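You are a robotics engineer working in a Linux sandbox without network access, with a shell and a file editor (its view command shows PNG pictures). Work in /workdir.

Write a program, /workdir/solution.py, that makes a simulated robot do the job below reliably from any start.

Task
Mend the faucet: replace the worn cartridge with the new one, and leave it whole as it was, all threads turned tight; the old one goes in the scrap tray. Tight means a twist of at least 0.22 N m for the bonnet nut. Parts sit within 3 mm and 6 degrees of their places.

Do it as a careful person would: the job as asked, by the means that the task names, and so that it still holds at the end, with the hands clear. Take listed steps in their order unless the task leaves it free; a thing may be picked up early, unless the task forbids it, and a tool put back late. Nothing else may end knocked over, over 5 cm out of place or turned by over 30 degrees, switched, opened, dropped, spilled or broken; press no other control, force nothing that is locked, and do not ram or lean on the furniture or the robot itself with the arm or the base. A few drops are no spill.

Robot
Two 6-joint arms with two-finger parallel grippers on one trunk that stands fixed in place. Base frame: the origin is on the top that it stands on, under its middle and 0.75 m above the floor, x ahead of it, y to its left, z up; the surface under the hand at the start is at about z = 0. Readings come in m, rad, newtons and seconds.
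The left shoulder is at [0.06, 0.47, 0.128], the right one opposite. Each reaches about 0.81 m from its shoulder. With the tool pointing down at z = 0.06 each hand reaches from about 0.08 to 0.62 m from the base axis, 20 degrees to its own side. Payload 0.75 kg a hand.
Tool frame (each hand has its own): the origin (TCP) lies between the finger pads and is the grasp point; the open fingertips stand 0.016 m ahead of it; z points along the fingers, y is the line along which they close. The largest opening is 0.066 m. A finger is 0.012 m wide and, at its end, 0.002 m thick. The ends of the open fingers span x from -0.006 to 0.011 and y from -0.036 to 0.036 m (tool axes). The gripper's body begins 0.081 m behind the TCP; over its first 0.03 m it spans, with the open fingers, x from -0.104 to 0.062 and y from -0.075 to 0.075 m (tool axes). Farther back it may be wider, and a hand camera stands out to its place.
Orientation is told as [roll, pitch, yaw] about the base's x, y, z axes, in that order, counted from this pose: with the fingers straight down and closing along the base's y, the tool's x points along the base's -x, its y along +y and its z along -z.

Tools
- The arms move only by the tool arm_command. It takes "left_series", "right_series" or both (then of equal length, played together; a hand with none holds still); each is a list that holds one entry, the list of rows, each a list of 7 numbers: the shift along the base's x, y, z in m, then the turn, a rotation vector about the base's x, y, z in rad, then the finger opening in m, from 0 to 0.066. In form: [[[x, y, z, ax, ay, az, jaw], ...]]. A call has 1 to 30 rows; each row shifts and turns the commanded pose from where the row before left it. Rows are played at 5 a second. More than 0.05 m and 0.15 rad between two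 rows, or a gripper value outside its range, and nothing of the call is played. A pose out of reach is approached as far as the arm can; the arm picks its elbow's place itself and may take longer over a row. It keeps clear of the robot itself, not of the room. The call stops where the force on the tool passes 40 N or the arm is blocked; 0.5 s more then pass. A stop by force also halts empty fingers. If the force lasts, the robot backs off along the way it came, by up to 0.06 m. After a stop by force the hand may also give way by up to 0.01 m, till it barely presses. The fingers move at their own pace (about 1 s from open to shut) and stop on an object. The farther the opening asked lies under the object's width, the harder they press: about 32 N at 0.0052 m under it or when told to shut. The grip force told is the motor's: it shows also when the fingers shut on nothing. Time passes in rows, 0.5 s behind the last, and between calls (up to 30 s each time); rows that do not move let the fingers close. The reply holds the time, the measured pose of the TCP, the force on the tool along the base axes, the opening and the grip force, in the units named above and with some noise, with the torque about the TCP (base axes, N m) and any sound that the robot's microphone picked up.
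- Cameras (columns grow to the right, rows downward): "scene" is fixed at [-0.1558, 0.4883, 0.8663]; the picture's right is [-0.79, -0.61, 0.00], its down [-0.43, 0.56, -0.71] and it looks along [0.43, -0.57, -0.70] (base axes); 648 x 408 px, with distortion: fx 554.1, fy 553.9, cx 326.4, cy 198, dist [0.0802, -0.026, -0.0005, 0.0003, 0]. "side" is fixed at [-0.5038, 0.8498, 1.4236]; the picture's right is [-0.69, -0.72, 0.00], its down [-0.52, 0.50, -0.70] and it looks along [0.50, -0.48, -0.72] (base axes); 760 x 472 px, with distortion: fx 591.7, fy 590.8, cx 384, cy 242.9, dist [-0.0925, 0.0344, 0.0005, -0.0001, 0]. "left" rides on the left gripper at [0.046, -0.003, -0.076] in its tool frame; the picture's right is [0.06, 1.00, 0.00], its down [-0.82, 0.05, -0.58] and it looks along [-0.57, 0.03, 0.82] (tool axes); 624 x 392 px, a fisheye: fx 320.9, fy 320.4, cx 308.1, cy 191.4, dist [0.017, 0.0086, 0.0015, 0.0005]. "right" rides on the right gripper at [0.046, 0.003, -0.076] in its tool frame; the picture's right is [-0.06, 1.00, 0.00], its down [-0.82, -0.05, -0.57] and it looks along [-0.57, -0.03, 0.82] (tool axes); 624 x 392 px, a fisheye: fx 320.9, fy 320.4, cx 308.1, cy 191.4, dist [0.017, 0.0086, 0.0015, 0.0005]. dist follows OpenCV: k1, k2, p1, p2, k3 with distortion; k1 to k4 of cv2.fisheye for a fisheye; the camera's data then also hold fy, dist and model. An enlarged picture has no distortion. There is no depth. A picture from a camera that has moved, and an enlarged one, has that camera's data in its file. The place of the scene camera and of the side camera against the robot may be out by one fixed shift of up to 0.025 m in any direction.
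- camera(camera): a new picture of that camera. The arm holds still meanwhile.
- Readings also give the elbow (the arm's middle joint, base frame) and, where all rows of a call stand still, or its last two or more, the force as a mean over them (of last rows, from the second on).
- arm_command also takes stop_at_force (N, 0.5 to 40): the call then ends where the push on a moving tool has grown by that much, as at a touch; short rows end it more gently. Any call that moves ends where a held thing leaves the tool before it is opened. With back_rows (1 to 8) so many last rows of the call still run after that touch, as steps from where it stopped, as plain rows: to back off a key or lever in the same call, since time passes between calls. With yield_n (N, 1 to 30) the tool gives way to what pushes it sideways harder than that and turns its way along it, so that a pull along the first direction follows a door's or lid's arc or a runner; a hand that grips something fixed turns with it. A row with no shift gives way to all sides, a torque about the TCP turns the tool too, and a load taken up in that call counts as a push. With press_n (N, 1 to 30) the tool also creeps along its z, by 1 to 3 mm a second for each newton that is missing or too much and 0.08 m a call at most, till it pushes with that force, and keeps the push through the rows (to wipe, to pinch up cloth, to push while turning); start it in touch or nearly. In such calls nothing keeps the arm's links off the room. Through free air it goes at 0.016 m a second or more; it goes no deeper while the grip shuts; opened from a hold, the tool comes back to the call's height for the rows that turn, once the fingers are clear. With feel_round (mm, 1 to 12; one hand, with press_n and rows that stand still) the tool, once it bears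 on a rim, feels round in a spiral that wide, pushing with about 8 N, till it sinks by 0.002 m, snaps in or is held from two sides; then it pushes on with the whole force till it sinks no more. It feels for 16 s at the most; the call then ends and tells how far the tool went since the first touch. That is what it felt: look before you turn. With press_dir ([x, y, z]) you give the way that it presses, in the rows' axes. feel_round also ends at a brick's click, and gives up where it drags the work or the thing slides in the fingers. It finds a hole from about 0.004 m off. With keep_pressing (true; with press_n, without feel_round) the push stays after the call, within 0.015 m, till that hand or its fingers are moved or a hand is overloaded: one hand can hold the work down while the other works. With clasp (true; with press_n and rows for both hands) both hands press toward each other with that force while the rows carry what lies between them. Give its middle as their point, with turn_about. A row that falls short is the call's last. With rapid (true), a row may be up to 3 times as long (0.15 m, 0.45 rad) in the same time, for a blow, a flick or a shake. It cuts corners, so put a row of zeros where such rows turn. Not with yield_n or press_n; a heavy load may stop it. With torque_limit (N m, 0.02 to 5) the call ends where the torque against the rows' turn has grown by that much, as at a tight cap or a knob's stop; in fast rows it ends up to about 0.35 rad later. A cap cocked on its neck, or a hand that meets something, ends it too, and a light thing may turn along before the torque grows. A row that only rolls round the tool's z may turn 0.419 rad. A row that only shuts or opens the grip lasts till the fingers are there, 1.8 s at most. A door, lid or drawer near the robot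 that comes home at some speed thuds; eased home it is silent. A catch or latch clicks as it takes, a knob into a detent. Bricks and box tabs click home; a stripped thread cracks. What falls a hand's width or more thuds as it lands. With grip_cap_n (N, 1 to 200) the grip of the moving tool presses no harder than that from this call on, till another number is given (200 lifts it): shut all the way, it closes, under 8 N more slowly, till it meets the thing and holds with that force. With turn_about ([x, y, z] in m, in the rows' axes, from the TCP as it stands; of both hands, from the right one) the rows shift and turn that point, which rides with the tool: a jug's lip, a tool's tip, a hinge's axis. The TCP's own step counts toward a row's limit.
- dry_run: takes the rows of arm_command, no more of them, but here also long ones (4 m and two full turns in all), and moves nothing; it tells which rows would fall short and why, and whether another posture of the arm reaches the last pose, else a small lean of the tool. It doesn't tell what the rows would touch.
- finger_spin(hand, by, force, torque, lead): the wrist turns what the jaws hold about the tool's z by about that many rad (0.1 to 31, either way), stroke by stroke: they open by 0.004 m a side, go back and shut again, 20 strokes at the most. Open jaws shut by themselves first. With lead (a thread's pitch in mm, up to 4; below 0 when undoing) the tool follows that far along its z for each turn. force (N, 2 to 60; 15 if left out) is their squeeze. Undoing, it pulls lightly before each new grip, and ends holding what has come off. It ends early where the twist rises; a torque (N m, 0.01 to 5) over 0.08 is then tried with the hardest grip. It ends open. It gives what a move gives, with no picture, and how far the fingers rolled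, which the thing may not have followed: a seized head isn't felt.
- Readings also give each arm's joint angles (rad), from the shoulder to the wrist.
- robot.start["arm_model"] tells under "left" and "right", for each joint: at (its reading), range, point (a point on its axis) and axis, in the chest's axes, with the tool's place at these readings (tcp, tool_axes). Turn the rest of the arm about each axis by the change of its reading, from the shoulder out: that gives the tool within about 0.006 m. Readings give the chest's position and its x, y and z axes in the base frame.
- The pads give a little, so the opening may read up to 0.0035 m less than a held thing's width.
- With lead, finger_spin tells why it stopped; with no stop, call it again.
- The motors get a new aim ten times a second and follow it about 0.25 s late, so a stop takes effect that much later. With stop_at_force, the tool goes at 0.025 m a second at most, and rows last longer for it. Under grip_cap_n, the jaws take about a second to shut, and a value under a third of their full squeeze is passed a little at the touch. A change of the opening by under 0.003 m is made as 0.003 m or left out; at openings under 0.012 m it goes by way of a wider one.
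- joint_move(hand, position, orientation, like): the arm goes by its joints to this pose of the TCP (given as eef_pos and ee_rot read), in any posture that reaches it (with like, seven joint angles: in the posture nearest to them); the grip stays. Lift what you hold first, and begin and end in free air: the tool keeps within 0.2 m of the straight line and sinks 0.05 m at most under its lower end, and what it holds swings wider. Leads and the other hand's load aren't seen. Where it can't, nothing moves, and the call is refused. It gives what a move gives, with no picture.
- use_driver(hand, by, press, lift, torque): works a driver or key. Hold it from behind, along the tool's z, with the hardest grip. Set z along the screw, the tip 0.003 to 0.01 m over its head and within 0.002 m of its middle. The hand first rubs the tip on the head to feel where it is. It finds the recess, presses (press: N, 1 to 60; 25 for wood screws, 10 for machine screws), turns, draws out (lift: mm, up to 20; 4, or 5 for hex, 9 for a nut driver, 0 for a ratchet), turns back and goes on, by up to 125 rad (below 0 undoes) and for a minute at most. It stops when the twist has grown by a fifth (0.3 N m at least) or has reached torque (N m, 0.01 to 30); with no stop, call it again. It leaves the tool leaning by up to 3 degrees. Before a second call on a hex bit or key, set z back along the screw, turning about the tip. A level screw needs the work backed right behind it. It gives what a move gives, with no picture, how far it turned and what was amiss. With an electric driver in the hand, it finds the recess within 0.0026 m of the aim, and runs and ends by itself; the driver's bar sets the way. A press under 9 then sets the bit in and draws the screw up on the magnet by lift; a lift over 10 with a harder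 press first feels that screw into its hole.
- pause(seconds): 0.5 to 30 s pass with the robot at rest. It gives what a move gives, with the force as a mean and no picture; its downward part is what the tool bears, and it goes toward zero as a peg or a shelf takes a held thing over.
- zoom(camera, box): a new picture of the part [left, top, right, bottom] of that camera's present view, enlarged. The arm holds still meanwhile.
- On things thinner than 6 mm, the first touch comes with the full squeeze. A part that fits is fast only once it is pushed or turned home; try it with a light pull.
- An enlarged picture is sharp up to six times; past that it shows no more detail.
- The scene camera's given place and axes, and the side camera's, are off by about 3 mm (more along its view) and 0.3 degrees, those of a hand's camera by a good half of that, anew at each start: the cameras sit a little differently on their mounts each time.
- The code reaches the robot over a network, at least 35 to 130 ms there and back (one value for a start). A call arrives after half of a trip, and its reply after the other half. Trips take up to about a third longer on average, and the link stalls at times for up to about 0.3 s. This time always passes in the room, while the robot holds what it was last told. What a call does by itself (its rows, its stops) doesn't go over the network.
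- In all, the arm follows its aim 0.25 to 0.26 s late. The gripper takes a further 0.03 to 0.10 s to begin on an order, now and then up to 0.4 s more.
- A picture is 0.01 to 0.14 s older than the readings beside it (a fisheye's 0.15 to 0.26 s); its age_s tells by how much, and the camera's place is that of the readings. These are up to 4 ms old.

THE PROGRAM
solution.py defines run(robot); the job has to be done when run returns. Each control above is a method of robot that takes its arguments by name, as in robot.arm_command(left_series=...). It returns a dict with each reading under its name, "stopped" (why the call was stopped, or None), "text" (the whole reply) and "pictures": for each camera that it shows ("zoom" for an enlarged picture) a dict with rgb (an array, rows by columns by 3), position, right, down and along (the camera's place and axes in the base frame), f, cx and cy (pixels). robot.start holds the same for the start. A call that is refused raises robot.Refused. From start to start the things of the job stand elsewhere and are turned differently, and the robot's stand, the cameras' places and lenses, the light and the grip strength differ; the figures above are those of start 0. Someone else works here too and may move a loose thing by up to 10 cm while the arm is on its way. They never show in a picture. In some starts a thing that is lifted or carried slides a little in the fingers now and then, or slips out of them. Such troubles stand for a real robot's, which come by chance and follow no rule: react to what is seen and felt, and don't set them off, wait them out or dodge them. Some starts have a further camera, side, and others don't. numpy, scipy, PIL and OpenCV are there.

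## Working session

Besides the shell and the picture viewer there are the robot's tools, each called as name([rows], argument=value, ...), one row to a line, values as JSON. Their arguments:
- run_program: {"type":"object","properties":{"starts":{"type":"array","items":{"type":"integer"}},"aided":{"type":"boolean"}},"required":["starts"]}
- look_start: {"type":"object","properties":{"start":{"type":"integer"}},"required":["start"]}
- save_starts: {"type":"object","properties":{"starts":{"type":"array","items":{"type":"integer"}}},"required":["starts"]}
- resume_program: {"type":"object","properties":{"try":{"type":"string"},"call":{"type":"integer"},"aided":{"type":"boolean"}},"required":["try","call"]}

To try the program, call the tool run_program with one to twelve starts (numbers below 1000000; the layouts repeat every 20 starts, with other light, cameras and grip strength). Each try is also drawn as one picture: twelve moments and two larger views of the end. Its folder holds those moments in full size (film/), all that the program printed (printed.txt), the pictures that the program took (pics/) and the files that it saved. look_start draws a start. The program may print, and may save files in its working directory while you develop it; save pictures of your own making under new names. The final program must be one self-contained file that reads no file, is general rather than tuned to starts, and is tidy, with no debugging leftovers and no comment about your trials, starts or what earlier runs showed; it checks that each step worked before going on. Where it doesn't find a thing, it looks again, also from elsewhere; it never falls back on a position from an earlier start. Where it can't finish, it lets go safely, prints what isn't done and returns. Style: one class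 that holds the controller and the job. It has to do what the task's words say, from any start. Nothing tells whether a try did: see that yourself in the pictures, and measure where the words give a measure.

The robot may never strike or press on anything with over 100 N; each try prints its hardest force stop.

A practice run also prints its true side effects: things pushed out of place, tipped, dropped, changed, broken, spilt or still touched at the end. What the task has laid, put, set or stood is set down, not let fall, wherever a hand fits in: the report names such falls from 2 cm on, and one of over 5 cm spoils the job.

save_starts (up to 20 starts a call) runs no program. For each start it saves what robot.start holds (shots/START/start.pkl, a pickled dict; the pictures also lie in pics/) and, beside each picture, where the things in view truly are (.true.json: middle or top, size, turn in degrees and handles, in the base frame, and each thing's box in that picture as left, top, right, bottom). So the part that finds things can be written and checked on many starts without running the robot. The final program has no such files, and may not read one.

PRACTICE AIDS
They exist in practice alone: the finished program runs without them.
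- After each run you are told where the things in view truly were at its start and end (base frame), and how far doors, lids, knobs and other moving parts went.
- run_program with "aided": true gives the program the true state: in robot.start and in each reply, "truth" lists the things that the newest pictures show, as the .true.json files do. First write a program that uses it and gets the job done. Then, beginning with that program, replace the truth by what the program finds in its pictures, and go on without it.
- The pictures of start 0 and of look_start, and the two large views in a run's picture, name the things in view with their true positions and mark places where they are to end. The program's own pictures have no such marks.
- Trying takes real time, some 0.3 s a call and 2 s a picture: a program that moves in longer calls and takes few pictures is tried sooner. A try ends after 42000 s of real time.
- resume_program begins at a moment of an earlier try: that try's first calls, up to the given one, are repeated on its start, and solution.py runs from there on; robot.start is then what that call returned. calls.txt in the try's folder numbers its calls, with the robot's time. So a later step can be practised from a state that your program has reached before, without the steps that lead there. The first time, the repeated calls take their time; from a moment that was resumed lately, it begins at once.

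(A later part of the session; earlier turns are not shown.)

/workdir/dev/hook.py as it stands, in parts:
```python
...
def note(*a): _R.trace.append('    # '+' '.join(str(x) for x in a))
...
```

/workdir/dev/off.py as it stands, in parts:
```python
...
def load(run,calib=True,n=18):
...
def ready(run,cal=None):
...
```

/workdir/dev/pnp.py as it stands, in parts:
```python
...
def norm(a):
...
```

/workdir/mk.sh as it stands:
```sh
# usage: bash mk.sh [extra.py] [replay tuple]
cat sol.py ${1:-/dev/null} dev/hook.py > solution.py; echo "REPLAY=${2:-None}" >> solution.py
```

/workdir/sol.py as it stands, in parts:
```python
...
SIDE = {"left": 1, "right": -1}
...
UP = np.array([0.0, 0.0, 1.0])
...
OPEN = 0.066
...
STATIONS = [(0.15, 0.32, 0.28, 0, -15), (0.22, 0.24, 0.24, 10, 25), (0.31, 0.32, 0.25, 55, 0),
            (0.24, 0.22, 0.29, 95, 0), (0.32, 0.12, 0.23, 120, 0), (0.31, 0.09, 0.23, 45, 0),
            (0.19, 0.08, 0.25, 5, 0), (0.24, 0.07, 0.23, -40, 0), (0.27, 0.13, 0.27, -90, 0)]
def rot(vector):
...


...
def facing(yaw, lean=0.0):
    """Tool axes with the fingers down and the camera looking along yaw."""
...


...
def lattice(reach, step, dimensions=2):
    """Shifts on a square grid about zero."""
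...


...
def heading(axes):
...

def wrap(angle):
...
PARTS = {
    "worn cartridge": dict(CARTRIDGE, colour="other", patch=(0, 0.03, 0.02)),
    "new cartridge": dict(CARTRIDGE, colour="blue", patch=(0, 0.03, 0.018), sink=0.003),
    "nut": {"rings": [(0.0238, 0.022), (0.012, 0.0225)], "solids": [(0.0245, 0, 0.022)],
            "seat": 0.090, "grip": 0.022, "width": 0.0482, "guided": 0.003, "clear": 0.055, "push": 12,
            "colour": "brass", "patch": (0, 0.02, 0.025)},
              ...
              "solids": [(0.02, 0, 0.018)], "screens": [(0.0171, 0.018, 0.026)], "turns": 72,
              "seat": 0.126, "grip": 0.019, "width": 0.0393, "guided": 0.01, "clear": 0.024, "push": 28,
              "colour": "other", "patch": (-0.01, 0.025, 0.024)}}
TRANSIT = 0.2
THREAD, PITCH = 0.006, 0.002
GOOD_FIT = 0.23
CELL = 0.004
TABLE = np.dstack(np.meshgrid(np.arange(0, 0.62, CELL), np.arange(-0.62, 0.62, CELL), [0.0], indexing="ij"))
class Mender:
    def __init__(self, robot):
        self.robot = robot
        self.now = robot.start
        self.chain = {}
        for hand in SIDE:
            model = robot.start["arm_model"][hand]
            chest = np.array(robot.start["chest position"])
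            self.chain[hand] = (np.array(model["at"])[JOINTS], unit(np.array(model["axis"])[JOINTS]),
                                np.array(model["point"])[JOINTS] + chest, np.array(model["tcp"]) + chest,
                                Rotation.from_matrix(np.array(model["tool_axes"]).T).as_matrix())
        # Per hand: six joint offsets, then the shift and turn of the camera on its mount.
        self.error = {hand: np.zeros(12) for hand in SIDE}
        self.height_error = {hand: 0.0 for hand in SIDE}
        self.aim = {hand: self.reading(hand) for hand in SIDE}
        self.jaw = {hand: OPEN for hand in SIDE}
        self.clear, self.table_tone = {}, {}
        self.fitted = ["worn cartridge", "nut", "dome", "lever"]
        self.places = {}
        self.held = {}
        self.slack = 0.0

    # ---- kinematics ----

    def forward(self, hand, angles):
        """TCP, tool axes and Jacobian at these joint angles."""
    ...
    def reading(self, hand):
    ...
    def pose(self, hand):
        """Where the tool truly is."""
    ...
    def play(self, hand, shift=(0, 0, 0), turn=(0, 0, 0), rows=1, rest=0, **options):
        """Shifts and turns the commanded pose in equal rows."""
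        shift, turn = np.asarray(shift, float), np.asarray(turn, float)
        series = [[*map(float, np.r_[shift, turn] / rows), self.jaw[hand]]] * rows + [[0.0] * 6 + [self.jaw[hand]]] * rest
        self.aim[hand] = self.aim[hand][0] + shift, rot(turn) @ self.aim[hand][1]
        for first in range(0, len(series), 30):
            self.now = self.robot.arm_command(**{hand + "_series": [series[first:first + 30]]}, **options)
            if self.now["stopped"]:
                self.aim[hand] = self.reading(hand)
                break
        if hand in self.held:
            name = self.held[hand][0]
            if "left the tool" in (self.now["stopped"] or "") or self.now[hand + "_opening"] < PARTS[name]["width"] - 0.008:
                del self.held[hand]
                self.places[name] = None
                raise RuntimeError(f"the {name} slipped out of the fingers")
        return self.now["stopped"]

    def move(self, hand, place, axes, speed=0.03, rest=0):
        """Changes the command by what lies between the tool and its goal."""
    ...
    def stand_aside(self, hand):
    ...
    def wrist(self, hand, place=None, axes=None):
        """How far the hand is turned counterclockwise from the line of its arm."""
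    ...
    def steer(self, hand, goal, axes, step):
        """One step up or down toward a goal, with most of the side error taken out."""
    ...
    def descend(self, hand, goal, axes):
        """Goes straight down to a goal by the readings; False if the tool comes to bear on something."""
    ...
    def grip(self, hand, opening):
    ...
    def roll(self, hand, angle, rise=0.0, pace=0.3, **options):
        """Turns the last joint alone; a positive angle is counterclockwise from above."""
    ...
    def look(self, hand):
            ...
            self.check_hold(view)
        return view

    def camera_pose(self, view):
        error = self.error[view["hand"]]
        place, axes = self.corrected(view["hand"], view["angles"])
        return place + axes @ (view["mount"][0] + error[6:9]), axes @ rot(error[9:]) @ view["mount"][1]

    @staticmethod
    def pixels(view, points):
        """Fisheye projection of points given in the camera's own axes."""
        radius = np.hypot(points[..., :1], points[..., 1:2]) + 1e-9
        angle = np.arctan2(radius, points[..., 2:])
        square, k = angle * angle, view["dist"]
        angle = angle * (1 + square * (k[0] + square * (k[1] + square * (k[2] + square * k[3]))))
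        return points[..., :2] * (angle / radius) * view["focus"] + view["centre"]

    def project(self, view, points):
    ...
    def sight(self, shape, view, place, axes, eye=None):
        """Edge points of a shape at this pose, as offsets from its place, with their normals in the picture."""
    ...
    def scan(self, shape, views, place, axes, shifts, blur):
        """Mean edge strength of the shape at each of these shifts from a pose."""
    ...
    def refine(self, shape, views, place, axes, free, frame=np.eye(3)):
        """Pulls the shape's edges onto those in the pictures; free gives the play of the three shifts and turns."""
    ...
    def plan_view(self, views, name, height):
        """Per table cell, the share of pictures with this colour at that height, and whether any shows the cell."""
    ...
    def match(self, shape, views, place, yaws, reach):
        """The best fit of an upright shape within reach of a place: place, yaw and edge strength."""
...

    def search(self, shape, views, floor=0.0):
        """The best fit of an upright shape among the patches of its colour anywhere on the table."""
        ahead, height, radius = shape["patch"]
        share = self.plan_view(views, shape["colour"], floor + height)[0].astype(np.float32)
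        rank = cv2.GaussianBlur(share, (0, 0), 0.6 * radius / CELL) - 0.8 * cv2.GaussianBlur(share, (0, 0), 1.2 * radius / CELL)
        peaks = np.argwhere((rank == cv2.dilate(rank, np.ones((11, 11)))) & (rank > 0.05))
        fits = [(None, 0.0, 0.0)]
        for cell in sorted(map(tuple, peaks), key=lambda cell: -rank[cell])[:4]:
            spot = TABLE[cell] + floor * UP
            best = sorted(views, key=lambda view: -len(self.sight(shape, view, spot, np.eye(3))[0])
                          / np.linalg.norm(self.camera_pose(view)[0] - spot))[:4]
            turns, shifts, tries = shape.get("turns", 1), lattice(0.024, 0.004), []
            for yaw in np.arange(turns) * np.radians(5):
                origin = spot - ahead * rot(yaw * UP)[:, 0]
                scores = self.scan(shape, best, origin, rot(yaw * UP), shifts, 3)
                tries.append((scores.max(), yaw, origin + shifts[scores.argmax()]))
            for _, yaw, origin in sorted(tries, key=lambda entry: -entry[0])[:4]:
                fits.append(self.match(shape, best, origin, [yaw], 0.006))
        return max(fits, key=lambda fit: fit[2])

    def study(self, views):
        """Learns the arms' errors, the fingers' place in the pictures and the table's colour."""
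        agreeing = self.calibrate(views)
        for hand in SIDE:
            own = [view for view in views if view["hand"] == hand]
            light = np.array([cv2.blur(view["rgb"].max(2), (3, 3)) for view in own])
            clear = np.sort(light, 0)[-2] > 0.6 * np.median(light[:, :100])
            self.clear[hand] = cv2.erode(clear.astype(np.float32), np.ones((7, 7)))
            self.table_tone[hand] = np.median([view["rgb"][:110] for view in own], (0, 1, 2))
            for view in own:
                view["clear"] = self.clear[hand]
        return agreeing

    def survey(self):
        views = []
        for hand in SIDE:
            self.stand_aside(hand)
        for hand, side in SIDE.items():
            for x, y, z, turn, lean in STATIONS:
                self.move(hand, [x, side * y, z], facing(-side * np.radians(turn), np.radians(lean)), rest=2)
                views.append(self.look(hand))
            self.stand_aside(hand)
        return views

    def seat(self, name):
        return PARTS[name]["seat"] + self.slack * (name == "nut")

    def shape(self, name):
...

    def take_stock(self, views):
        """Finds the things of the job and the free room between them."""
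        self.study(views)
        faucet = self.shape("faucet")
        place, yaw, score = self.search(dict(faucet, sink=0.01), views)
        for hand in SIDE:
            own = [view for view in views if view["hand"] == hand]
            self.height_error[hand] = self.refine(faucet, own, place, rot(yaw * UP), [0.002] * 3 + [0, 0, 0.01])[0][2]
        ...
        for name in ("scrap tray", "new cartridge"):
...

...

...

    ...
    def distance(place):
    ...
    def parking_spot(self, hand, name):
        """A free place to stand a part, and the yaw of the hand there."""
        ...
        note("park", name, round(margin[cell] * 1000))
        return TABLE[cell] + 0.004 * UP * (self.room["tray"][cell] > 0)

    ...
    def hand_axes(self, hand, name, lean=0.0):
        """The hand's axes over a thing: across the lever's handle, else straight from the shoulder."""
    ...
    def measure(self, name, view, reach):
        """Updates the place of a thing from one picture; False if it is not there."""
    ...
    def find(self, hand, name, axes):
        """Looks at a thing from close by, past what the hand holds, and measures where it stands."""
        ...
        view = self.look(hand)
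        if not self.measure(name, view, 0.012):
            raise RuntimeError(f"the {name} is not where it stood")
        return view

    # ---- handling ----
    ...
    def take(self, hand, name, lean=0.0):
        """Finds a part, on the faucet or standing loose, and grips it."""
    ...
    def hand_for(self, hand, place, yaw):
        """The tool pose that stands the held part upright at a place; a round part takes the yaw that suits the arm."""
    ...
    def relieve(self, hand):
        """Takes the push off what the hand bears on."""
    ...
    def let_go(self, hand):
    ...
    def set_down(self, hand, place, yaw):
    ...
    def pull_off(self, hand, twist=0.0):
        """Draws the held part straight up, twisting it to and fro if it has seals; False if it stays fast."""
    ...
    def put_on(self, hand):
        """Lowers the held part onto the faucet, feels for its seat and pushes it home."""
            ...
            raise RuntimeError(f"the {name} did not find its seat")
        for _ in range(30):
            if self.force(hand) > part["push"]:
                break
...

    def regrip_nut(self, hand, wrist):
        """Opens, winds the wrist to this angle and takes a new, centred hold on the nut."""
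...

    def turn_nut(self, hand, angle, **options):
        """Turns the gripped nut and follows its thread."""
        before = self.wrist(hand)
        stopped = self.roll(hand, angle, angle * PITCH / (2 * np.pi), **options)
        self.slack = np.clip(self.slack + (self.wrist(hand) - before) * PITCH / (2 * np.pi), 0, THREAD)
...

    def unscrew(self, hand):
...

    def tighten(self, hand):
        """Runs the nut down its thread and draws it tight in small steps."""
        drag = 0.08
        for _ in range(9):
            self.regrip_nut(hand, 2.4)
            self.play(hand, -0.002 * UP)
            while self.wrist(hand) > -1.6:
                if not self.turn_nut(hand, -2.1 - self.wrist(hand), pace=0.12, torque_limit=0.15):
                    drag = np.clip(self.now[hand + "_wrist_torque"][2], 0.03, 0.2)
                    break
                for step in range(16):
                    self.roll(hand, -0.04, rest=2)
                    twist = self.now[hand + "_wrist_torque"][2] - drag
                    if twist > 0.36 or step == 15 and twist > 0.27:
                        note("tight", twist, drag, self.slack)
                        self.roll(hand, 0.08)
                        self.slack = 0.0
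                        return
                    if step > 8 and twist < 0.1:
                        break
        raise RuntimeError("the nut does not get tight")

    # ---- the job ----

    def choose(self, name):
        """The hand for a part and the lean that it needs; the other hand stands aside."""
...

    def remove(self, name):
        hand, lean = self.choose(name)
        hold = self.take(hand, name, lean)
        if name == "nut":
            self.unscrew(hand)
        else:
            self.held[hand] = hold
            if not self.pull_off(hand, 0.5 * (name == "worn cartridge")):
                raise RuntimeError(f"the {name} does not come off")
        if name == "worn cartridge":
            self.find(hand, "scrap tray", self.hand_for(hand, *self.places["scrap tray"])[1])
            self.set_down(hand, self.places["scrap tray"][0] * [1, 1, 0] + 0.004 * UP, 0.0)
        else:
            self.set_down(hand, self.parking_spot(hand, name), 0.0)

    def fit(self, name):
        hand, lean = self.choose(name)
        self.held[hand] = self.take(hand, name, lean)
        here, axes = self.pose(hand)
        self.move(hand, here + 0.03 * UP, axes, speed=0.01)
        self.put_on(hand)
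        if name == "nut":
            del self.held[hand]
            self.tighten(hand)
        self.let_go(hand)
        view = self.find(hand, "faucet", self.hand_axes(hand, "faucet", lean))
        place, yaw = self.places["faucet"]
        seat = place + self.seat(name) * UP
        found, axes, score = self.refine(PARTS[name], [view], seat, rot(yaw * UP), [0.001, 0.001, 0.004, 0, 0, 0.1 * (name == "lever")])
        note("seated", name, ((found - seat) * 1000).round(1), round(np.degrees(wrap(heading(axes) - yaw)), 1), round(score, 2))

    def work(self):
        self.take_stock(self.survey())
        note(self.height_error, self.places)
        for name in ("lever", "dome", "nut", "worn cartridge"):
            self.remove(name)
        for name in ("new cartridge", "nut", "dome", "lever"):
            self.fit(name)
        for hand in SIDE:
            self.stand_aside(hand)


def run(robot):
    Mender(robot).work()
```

View /workdir/runs/018_start16/film.png

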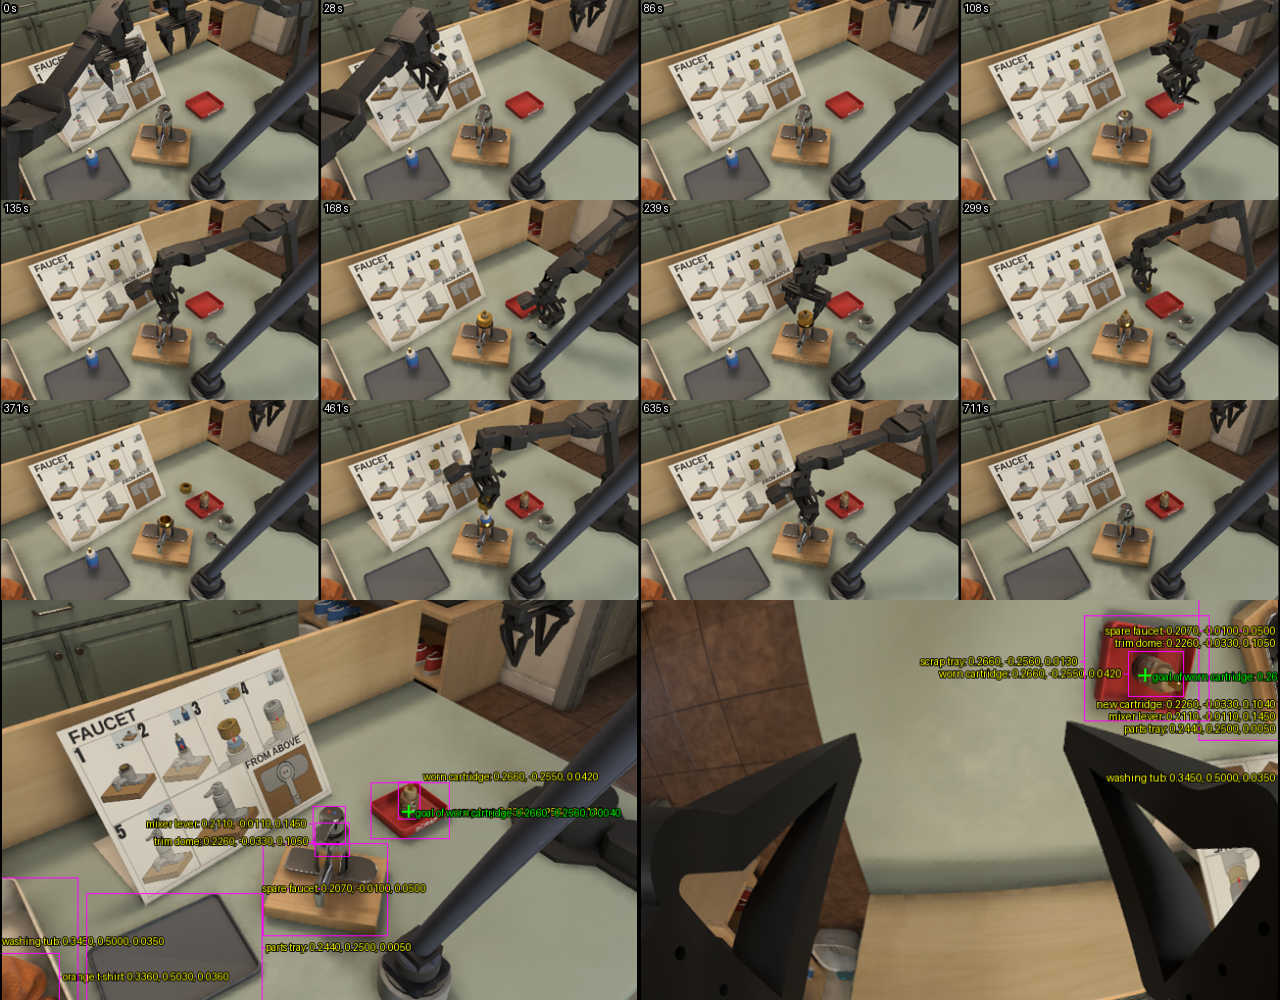

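```bash
cd /workdir; cat > dev/press.py <<'E'
import sys,re
for run in sys.argv[1:]:
    L=open(f'/workdir/runs/{run}/out.txt').read().split('\n'); seq=[]; name=None
    print('==',run)
    for l in L:
        if '# hold' in l: name=l.split()[2]
        if 'put_on' in l and 'find' not in l and 'travel' not in l:
            p=[float(x) for x in l.split('p=[')[1].split(']')[0].split()]; F=eval(l.split('F=')[1].split(']')[0]+']')
            ev=('!'+l.split('heard: ')[1][:6] if 'heard' in l else '')+('(feel)' if 'first touch' in l else '')
            seq.append((p[2],F[2],ev))
        if '# left' in l: seq.append((0,0,'/'))
        if '# home' in l:
            if name in('new','lever'): print(name,' '.join(e if e=='/' else f'{z:.0f}:{f:.0f}{e}' for z,f,e in seq[4:]),l.strip())
            seq=[]
        if '# seated' in l or '# tight' in l: print('  ',l.strip())
E
python3 dev/press.py 018_start0 018_start9 018_start16; grep -h 'left_grip_force\|right_grip_force' /dev/null; python3 - <<'E'
import pickle
for s in (0,9,16):
    L=pickle.load(open(f'/workdir/runs/018_start{s}/log.pkl','rb'))
    print(s,max(r.get('right_grip_force',0) for n,k,r in L),max(r.get('left_grip_force',0) for n,k,r in L))
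T=[r for n,k,r in L if n=='camera' and 'truth' in r][-1]['truth']
for t in T:
    if t['name'] in('bonnet nut','mixer lever','spare faucet'): print(t)
E
```

```text
== 018_start0
new 134:11 134:12 133:11 133:14 133:15 133:15 133:16 133:17 133:18 133:19 133:21 133:23 133:24 132:24 132:24 131:26 131:28 130:28 129:27 129:30 128:28 128:30 # home [ 2.6 -4.  -8.1]
   # seated new cartridge [-0.2 -0.3 -0.4] 0.0 0.31
   # tight 0.64 0.08 0.0
   # seated nut [ 0.1  0.1 -0.9] 0.0 0.4
   # seated dome [-0.1 -0.2 -1.7] 0.0 0.36
lever 146:5 146:6 146:8 146:9 146:11 146:12 146:12 146:15 145:15 145:15 145:17 145:19 145:20 144:21!snap'] 143:21 142:21 140:23 138:20 136:20 136:25 136:26 136:31 # home [  1.2  -0.5 -11.5]
   # seated lever [ 0.2 -0.  -1.1] -1.5 0.42
== 018_start9
new 132:12 131:14 131:14 131:13 131:13 131:17 131:18 131:16 131:20 131:20 130:22 130:24 130:24 130:26 130:27 129:27 129:27 129:27 128:29 128:31 # home [ 1.6 -4.8 -6.1]
   # seated new cartridge [ 0.  -0.1 -1.8] 0.0 0.32
   # tight 0.37 0.03 0.0
   # seated nut [ 0.2 -0.1 -0.2] 0.0 0.34
   # seated dome [-0.   0.1 -1.8] 0.0 0.35
lever 146:15 146:16 145:17 145:20 145:20 145:20 144:21!snap'] 143:25 142:26 139:21 138:22 138:24 138:30 # home [ 0.3  0.3 -8.3]
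   # seated lever [ 0.3 -0.  -1.2] -0.8 0.41
== 018_start16
new 157:18 157:19 157:22 157:24 157:26 157:28 156:29 156:25 146:21 146:26 146:27 146:27 144:28 143:26 141:25 131:18 128:20 128:21 128:24 128:26 128:28 128:29 128:33 # home [ 1.8 -3.1 -8.3]
   # seated new cartridge [-0.3  0.3  1.3] 0.0 0.49
   # tight 0.37 0.08 0.0
   # seated nut [ 0.1  0.3 -1. ] 0.0 0.37
   # seated dome [ 0.   0.4 -1.7] 0.0 0.41
lever 145:13 145:14 145:15 145:16 145:17 145:19 144:20 143:21 142:20 139:16 137:20 137:23 137:24 137:27 137:28 # home [-2.2  3.2 -9.1]
   # seated lever [ 0.3  0.  -0.2] -3.8 0.44
0 32.8 32.7
9 29.8 29.6
16 33.7 34.4
{'name': 'spare faucet', 'centre': [0.207, -0.01, 0.05], 'size': [0.18, 0.149, 0.1], 'yaw': -140.0, 'tilt': 0, 'foot_top_z': [0.0, 0.1]}
{'name': 'bonnet nut', 'centre': [0.226, -0.032, 0.102], 'size': [0.049, 0.049, 0.024], 'yaw': 127.0, 'tilt': 0, 'foot_top_z': [0.09, 0.114]}
{'name': 'mixer lever', 'centre': [0.211, -0.011, 0.145], 'size': [0.04, 0.093, 0.036], 'yaw': -145.0, 'tilt': 0, 'foot_top_z': [0.127, 0.163]}
```

```bash
cd /workdir; for s in 0 9 16; do echo == $s; grep -E 'tighten|unscrew' runs/018_start$s/out.txt | grep -v -E 'regrip|pull_off' | sed -E 's/z=\[[^]]*\] //; s/ +/ /g' | cut -c1-165 | awk '{print $1,$3,$0}' | sed -E 's/^([0-9]+) ([a-z_<]+) .*yaw=/\1 \2 yaw=/; s/roll<//' | cut -c1-120; done
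```

```text
== 0
151 turn_nut<unscrew yaw=-171.2 F=[-6.6, -9.3, -11.2] Tz=-0.06 o=0.0476 
158 turn_nut<unscrew yaw=-171.7 F=[-5.9, -8.5, -14.2] Tz=-0.06 o=0.0476 
166 turn_nut<unscrew yaw=-171.0 F=[-1.0, 0.0, 0.0] Tz=-0.05 o=0.0476 
176 turn_nut<unscrew yaw=-171.3 F=[-5.7, -5.2, -5.5] Tz=-0.06 o=0.0476 
187 turn_nut<unscrew yaw=-171.3 F=[1.3, 2.7, 1.6] Tz=-0.02 o=0.0483 
402 tighten<fit yaw=-171.6 F=[8.8, 9.8, 3.6] Tz=0.03 o=0.0483 
403 turn_nut<tighten yaw=-14.0 F=[2.8, 2.8, 0.8] Tz=0.1 o=0.0483 
404 turn_nut<tighten yaw=-68.6 F=[-2.2, -3.3, -6.2] Tz=0.09 o=0.0483 
416 tighten<fit yaw=-172.0 F=[1.6, 2.9, 6.9] Tz=-0.04 o=0.0476 
417 turn_nut<tighten yaw=-14.3 F=[-7.1, -6.7, 1.9] Tz=0.04 o=0.0476 
418 turn_nut<tighten yaw=-68.4 F=[-3.7, -3.5, 2.3] Tz=0.05 o=0.0476 
428 tighten<fit yaw=-172.4 F=[6.7, 8.1, 6.5] Tz=0.01 o=0.0479 
429 turn_nut<tighten yaw=-14.9 F=[3.2, 3.0, -0.3] Tz=0.06 o=0.0479 
430 turn_nut<tighten yaw=-69.1 F=[-0.7, -1.1, -0.2] Tz=0.04 o=0.0483 
439 tighten<fit yaw=-172.3 F=[-4.0, -5.2, 3.6] Tz=-0.03 o=0.0476 
440 turn_nut<tighten yaw=-14.1 F=[-1.5, 1.0, 8.1] Tz=0.01 o=0.0473 
441 turn_nut<tighten yaw=-67.8 F=[-5.7, -5.9, -0.6] Tz=0.08 o=0.0473 
451 tighten<fit yaw=-172.4 F=[5.2, 5.8, 8.4] Tz=0.06 o=0.0476 
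452 turn_nut<tighten yaw=102.9 F=[1.6, 4.6, 2.7] Tz=-0.33 o=0.0476 ['stopped in row 15 (right hand): the torque grew by 
453 tighten<fit yaw=103.0 F=[-1.9, -3.5, -0.7] Tz=0.03 o=0.0476 
454 tighten<fit yaw=102.9 F=[-0.5, -1.7, -0.5] Tz=0.4 o=0.0476 
455 tighten<fit yaw=102.5 F=[2.4, 0.9, 2.1] Tz=0.72 o=0.0476 
456 tighten<fit yaw=102.4 F=[-3.7, -3.5, -0.2] Tz=-0.01 o=0.0476 
== 9
155 turn_nut<unscrew yaw=-174.7 F=[-0.1, -0.7, -0.8] Tz=-0.07 o=0.0476 
164 turn_nut<unscrew yaw=-174.6 F=[1.4, 1.0, -7.0] Tz=-0.06 o=0.0479 
175 turn_nut<unscrew yaw=-173.9 F=[-1.6, -0.6, -0.7] Tz=-0.03 o=0.0482 
186 turn_nut<unscrew yaw=-174.5 F=[-1.3, -1.7, -4.3] Tz=0.01 o=0.0482 
197 turn_nut<unscrew yaw=-174.2 F=[-4.7, -6.2, -2.1] Tz=0.0 o=0.0479 
413 tighten<fit yaw=-174.3 F=[9.0, 8.2, 2.2] Tz=0.03 o=0.0476 
414 turn_nut<tighten yaw=-16.9 F=[5.6, 5.7, 0.3] Tz=0.11 o=0.0476 
415 turn_nut<tighten yaw=-71.6 F=[-4.7, -6.8, -5.5] Tz=-0.01 o=0.0476 
430 tighten<fit yaw=-175.5 F=[6.1, 5.6, 6.4] Tz=0.03 o=0.0482 
431 turn_nut<tighten yaw=-17.9 F=[4.6, 4.9, 0.1] Tz=0.01 o=0.0484 
432 turn_nut<tighten yaw=-72.0 F=[-1.5, -2.9, -3.1] Tz=0.06 o=0.0484 
440 tighten<fit yaw=-175.1 F=[-4.7, -5.5, 4.6] Tz=0.04 o=0.0476 
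441 turn_nut<tighten yaw=-17.7 F=[-5.1, -6.0, 3.5] Tz=0.06 o=0.0476 
442 turn_nut<tighten yaw=-71.5 F=[-7.6, -8.7, -0.2] Tz=0.06 o=0.0476 
450 tighten<fit yaw=-175.8 F=[2.5, 2.6, 5.6] Tz=0.03 o=0.0476 
451 turn_nut<tighten yaw=-17.4 F=[-3.4, -3.0, -0.8] Tz=0.05 o=0.0476 
452 turn_nut<tighten yaw=-71.7 F=[-5.4, -6.8, 0.2] Tz=0.03 o=0.0476 
459 tighten<fit yaw=-175.1 F=[-5.9, -5.7, 4.3] Tz=0.0 o=0.0482 
460 turn_nut<tighten yaw=96.4 F=[-1.3, -0.4, -3.5] Tz=-0.06 o=0.0482 ['stopped in row 15 (right hand): the torque grew b
461 tighten<fit yaw=95.9 F=[4.0, 3.2, -0.9] Tz=0.15 o=0.0482 
462 tighten<fit yaw=94.4 F=[0.2, 0.3, -1.3] Tz=0.25 o=0.0482 
463 tighten<fit yaw=92.5 F=[-0.4, -1.3, -0.7] Tz=0.31 o=0.0482 
464 tighten<fit yaw=89.3 F=[-0.3, 0.3, -1.1] Tz=0.15 o=0.0476 
465 tighten<fit yaw=88.5 F=[3.7, 4.0, 1.6] Tz=0.4 o=0.0476 
466 tighten<fit yaw=88.6 F=[-0.1, 0.9, -0.8] Tz=-0.3 o=0.0476 
== 16
155 turn_nut<unscrew yaw=-153.5 F=[-0.5, -1.0, -6.9] Tz=-0.13 o=0.0476 
166 turn_nut<unscrew yaw=-153.9 F=[-3.9, -8.8, -2.1] Tz=-0.1 o=0.0484 
176 turn_nut<unscrew yaw=-153.9 F=[-3.0, -7.3, -13.7] Tz=-0.06 o=0.0484 
188 turn_nut<unscrew yaw=-153.3 F=[-1.1, -3.3, 1.8] Tz=-0.06 o=0.0476 
197 turn_nut<unscrew yaw=-153.4 F=[-3.4, -9.1, -2.1] Tz=-0.01 o=0.0476 
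412 tighten<fit yaw=-154.1 F=[3.1, 7.5, 1.1] Tz=-0.02 o=0.0476 
413 turn_nut<tighten yaw=4.0 F=[1.5, 4.5, -0.8] Tz=0.05 o=0.0476 
414 turn_nut<tighten yaw=-50.4 F=[-0.3, -2.6, -6.0] Tz=0.06 o=0.0476 
425 tighten<fit yaw=-153.5 F=[-0.3, -0.2, 8.3] Tz=0.05 o=0.048 
426 turn_nut<tighten yaw=3.9 F=[1.6, 0.7, 3.9] Tz=0.07 o=0.0484 
427 turn_nut<tighten yaw=-50.4 F=[-1.6, -5.1, -0.1] Tz=0.04 o=0.0484 
438 tighten<fit yaw=-153.8 F=[1.2, 5.3, 9.9] Tz=-0.02 o=0.048 
439 turn_nut<tighten yaw=3.3 F=[-1.8, -3.6, 0.9] Tz=0.03 o=0.048 
440 turn_nut<tighten yaw=-50.9 F=[-0.7, -3.5, -0.2] Tz=0.04 o=0.048 
451 tighten<fit yaw=-154.1 F=[-1.9, -3.1, 4.7] Tz=-0.02 o=0.0476 
452 turn_nut<tighten yaw=3.8 F=[-1.1, -3.4, 3.4] Tz=0.03 o=0.0476 
453 turn_nut<tighten yaw=-50.7 F=[-2.2, -6.3, -1.2] Tz=0.08 o=0.0476 
464 tighten<fit yaw=-153.9 F=[0.0, 1.3, 9.1] Tz=0.04 o=0.0484 
465 turn_nut<tighten yaw=124.8 F=[-1.5, -2.2, -5.5] Tz=-0.01 o=0.0476 ['stopped in row 14 (right hand): the torque grew 
466 tighten<fit yaw=123.6 F=[-1.1, -2.3, -1.3] Tz=0.04 o=0.0476 
467 tighten<fit yaw=121.6 F=[-0.1, -0.9, -2.1] Tz=0.12 o=0.0476 
468 tighten<fit yaw=119.8 F=[-0.9, -2.9, -4.3] Tz=0.16 o=0.0476 
469 tighten<fit yaw=118.5 F=[0.7, -1.8, -2.5] Tz=0.32 o=0.0476 
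470 tighten<fit yaw=116.9 F=[-0.3, -0.6, -3.7] Tz=0.45 o=0.0476 
471 tighten<fit yaw=116.9 F=[-1.9, -1.1, -2.9] Tz=-0.25 o=0.0476 
```

```bash
cd /workdir; python3 - <<'E'
s=open('sol.py').read()
def sub(a,b,new):
    global s
    i=s.index(a); j=s.index(b,i); s=s[:i]+new+s[j:]
sub('    def take_stock(self','    @staticmethod\n    def distance','''    def gauge(self, views):
        """Takes the heights of both hands from the faucet, which stands on the table."""
        faucet = self.shape("faucet")
        place, yaw, score = self.search(dict(faucet, sink=0.01), views)
        if score < FAINT_FIT:
            raise RuntimeError("the faucet is not to be seen")
        for hand in SIDE:
            own = [view for view in views if view["hand"] == hand]
            self.height_error[hand] += self.refine(faucet, own, place, rot(yaw * UP), [0.002] * 3 + [0, 0, 0.01])[0][2]
        self.places["faucet"] = place * [1, 1, 0], yaw

    def take_stock(self, views):
        """Finds the things that stand on the table and the free room between them."""
        for name in [name for name, known in self.places.items() if known]:
            shape, (place, yaw), score = self.shape(name), self.places[name], 0.0
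            if place is not None:
                found, yaw, score = self.match(shape, self.best_views(shape, views, place), place, [yaw], 0.008)
            if score < GOOD_FIT:
                found, yaw, score = self.search(shape, views, place)
            note("stock", name, found, round(yaw, 2), round(score, 2))
            if score > FAINT_FIT:
                self.places[name] = found * [1, 1, 0], yaw
            elif name in PARTS:
                self.places[name] = None
            else:
                raise RuntimeError(f"the {name} is not to be seen")

        def clearance(cells):
            return cv2.distanceTransform(np.pad(cells, 1).astype(np.uint8), cv2.DIST_L2, 5)[1:-1, 1:-1] * CELL

        table, grey = (self.plan_view(views, name, 0.002)[0] > share for name, share in (("table", 0.62), ("grey", 0.4)))
        low = table | grey
        for name, (place, _) in filter(lambda item: item[1], self.places.items()):
            low |= self.distance(place) < {"faucet": 0.145, "scrap tray": 0.09, "lever": 0.08}.get(name, 0.035)
            if name in PARTS and grey[self.distance(place) < 0.045].mean() > 0.4:
                grey |= self.distance(place) < 0.03
                place[2] = TRAY_FLOOR
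        low = cv2.morphologyEx(low.astype(np.uint8), cv2.MORPH_CLOSE, np.ones((5, 5)))
        self.room = {"table": clearance(table), "tray": clearance(grey) - 0.005, "tall": clearance(low)}

''')
s=s.replace('GOOD_FIT = 0.23\n','GOOD_FIT, FAINT_FIT = 0.23, 0.17\nTRAY_FLOOR = 0.004\n').replace('0.004 * UP * (self.room','TRAY_FLOOR * UP * (self.room')
s=s.replace('''        self.places = {}
''','''        self.places = {name: (None, 0.0) for name in ("faucet", "scrap tray", "new cartridge")}
''')
sub('    def search(self','    def study(','''    def best_views(self, shape, views, place):
        return sorted(views, key=lambda view: -len(self.sight(shape, view, place, np.eye(3))[0])
                      / np.linalg.norm(self.camera_pose(view)[0] - place))[:4]

    def search(self, shape, views, near=None):
        """The best fit of an upright shape among the patches of its colour on the table."""
        ahead, height, radius = shape["patch"]
        share = self.plan_view(views, shape["colour"], height)[0].astype(np.float32)
        rank = cv2.GaussianBlur(share, (0, 0), 0.6 * radius / CELL) - 0.8 * cv2.GaussianBlur(share, (0, 0), 1.2 * radius / CELL)
        if near is not None and shape["colour"] == "other":
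            rank[self.distance(near) > 0.14] = 0
        peaks = np.argwhere((rank == cv2.dilate(rank, np.ones((11, 11)))) & (rank > 0.05))
        fits = [(None, 0.0, 0.0)]
        for cell in sorted(map(tuple, peaks), key=lambda cell: -rank[cell])[:4]:
            best = self.best_views(shape, views, TABLE[cell])
            shifts, tries = lattice(0.024, 0.004), []
            for yaw in np.arange(shape.get("turns", 1)) * np.radians(5):
                origin = TABLE[cell] - ahead * rot(yaw * UP)[:, 0]
                scores = self.scan(shape, best, origin, rot(yaw * UP), shifts, 3)
                tries.append((scores.max(), yaw, origin + shifts[scores.argmax()]))
            for _, yaw, origin in sorted(tries, key=lambda entry: -entry[0])[:4]:
                fits.append(self.match(shape, best, origin, [yaw], 0.006))
        return max(fits, key=lambda fit: fit[2])

''')
sub('    def survey(self','    def seat(','''    def survey(self):
        views = []
        for hand in SIDE:
            self.stand_aside(hand)
        for hand, side in SIDE.items():
            for x, y, z, turn, lean in STATIONS:
                self.move(hand, [x, side * y, z], facing(-side * np.radians(turn), np.radians(lean)), rest=2)
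                views.append(self.look(hand))
            self.stand_aside(hand)
        return views

''')
s=s.replace('''        if not self.measure(name, view, 0.012):
            raise RuntimeError(f"the {name} is not where it stood")
''','''        if not self.measure(name, view, 0.012):
            self.stale = True
            raise RuntimeError(f"the {name} is not where it stood")
''').replace('''        self.slack = 0.0

''','''        self.slack = 0.0
        self.stale = False
        self.snapped = False

''',1)
s=s.replace('''            if self.now["stopped"]:
                self.aim[hand] = self.reading(hand)
''','''            self.snapped |= "snap" in self.now["text"]
            if self.now["stopped"]:
                self.aim[hand] = self.reading(hand)
''')
s=s.replace('"clear": 0.024, "push": 28','"clear": 0.024, "push": 13')
sub('''        for _ in range(30):
            if self.force(hand) > part["push"]''','    def regrip_nut','''        for step in range(30):
            left, force = self.pose(hand)[0][2] - goal[2], self.force(hand)
            if force > part["push"] or left < -0.004:
                break
            self.play(hand, -0.002 * UP, 0.25 * (-1) ** step * UP * (force > 19 and left > 0.003), 2)
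        note("home", ((self.pose(hand)[0] - goal) * 1000).round(1))
        self.fitted.append(name)
        del self.places[name]

    def press_lever(self, hand):
        """Presses on the lever's cap with shut fingers until it snaps onto the stem."""
        place, yaw = self.places["faucet"]
        axes, cap = self.hand_axes(hand, "faucet"), place + (self.seat("lever") + 0.0275 + 0.016) * UP
        self.jaw[hand] = 0.0
        self.move(hand, cap + 0.025 * UP, axes, rest=4)
        self.descend(hand, cap - 0.008 * UP, axes)
        for _ in range(25):
            if self.snapped or self.force(hand) > 34:
                break
            self.steer(hand, cap - 0.02 * UP, axes, 0.002)
        note("pressed", ((self.pose(hand)[0] - cap) * 1000).round(1), self.force(hand), self.snapped)
        self.relieve(hand)
        self.steer(hand, cap + 0.03 * UP, axes, 0.015)
        self.grip(hand, OPEN)

''')
s=s.replace('''        stopped = self.roll(hand, angle, angle * PITCH / (2 * np.pi), **options)''','''        stopped = self.roll(hand, angle, min(angle, 0) * PITCH / (2 * np.pi), **options)''')
sub('    def tighten(','    # ---- the job','''    def tighten(self, hand):
        """Runs the nut down its thread, slowly near the end, and draws it tight in small steps."""
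        drag = 0.08
        for _ in range(9):
            self.regrip_nut(hand, 2.4)
            self.play(hand, -0.002 * UP)
            while self.wrist(hand) > -1.6:
                room, loose = self.wrist(hand) + 2.1, self.slack * 2 * np.pi / PITCH - 0.6
                angle, pace = (min(room, loose), 0.16) if loose > 0.5 else (min(room, 1.15), 0.04)
                if not self.turn_nut(hand, -angle, pace=pace, torque_limit=0.15):
                    drag = np.clip(self.now[hand + "_wrist_torque"][2], 0.05, 0.15)
                    continue
                for step in range(24):
                    self.roll(hand, -0.025, rest=2)
                    twist = self.now[hand + "_wrist_torque"][2] - drag
                    if twist > 0.35 or step == 23 and twist > 0.27:
                        note("tight", twist, drag, self.slack)
                        self.slack = 0.0
                        return
                    if step > 11 and twist < 0.1:
                        break
        raise RuntimeError("the nut does not get tight")

''')
sub('    def remove(self','def run(','''    def remove(self, name):
        hand, lean = self.choose(name)
        if name in self.fitted:
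            hold = self.take(hand, name, lean)
            if name == "nut":
                self.unscrew(hand)
            else:
                self.held[hand] = hold
                if not self.pull_off(hand, 0.5 * (name == "worn cartridge")):
                    del self.held[hand]
                    raise RuntimeError(f"the {name} does not come off")
        if hand not in self.held:
            if self.places[name] is None:
                raise KeyError(name + " lost")
        elif name == "worn cartridge":
            self.find(hand, "scrap tray", self.hand_for(hand, *self.places["scrap tray"])[1])
            self.set_down(hand, self.places["scrap tray"][0] + TRAY_FLOOR * UP, 0.0)
        else:
            self.set_down(hand, self.parking_spot(hand, name), 0.0)

    def inspect(self, hand, name, lean=0.0):
        """How far a fitted part is turned from the faucet; raises if it is not at its seat."""
        view = self.find(hand, "faucet", self.hand_axes(hand, "faucet", lean))
        place, yaw = self.places["faucet"]
        seat = place + self.seat(name) * UP
        found, axes, score = self.refine(PARTS[name], [view], seat, rot(yaw * UP), [0.001, 0.001, 0.004, 0, 0, 0.1 * (name == "lever")])
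        note("seated", name, ((found - seat) * 1000).round(1), round(np.degrees(wrap(heading(axes) - yaw)), 1), round(score, 2))
        return wrap(heading(axes) - yaw)

    def fit(self, name):
        hand, lean = self.choose(name)
        if name not in self.fitted:
            if hand not in self.held:
                if self.places[name] is None:
                    raise KeyError(name + " lost")
                self.held[hand] = self.take(hand, name, lean)
                here, axes = self.pose(hand)
                self.move(hand, here + 0.03 * UP, axes, speed=0.01)
            self.snapped = False
            self.put_on(hand)
            if name == "nut":
                del self.held[hand]
                self.tighten(hand)
            self.let_go(hand)
        self.inspect(hand, name, lean)
        if name == "lever" and not self.snapped:
            self.press_lever(hand)
            self.inspect(hand, name)

    def back_off(self):
        """Frees both hands from what they touch and raises them."""
        for hand in SIDE:
            if hand not in self.held and self.jaw[hand] < OPEN:
                self.let_go(hand)
            here, axes = self.pose(hand)
            for _ in range(12):
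                if self.pose(hand)[0][2] > TRANSIT - 0.015:
                    break
                self.steer(hand, np.r_[here[:2], TRANSIT], axes, 0.02)

    def attempt(self, step, *arguments):
        for _ in range(5):
            try:
                if self.stale:
                    self.take_stock(self.survey())
                    self.stale = False
                return step(*arguments)
            except RuntimeError as trouble:
                print(f"Trying again: {trouble}.")
                note("TROUBLE", trouble)
                self.back_off()
        raise RuntimeError("gave up")

    def work(self):
        views = self.survey()
        note("agree", self.study(views))
        self.gauge(views)
        self.take_stock(views)
        note(self.height_error)
        for name in ("lever", "dome", "nut", "worn cartridge"):
            self.attempt(self.remove, name)
        for name in ("new cartridge", "nut", "dome", "lever"):
            self.attempt(self.fit, name)
        for hand in SIDE:
            self.stand_aside(hand)


''')
open('sol.py','w').write(s)
E
sed -i 's/        return wrap(heading(axes) - yaw)$/&/' sol.py; bash mk.sh; cat > dev/t13.py <<'E'
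from off import *
import sol; sol.note=print
m,V=ready('018_start9'); t=time.time(); m.gauge(V[:18]); m.take_stock(V[:18]); print(m.places,time.time()-t)
E
cd dev; python3 t13.py
```

```text
stock faucet [ 0.3761 -0.1119 -0.0002] -0.43 0.35
stock scrap tray [ 0.3365 -0.3362 -0.0051] -0.09 0.55
stock new cartridge [0.3834 0.0972 0.0034] 0.0 0.5
{'faucet': (array([ 0.3761, -0.1119, -0.    ]), np.float64(-0.43369632694325183)), 'scrap tray': (array([ 0.3365, -0.3362, -0.    ]), np.float64(-0.08825021719076534)), 'new cartridge': (array([0.3834, 0.0972, 0.004 ]), np.float64(1.2287909846467526e-17))} 16.64186954498291
```

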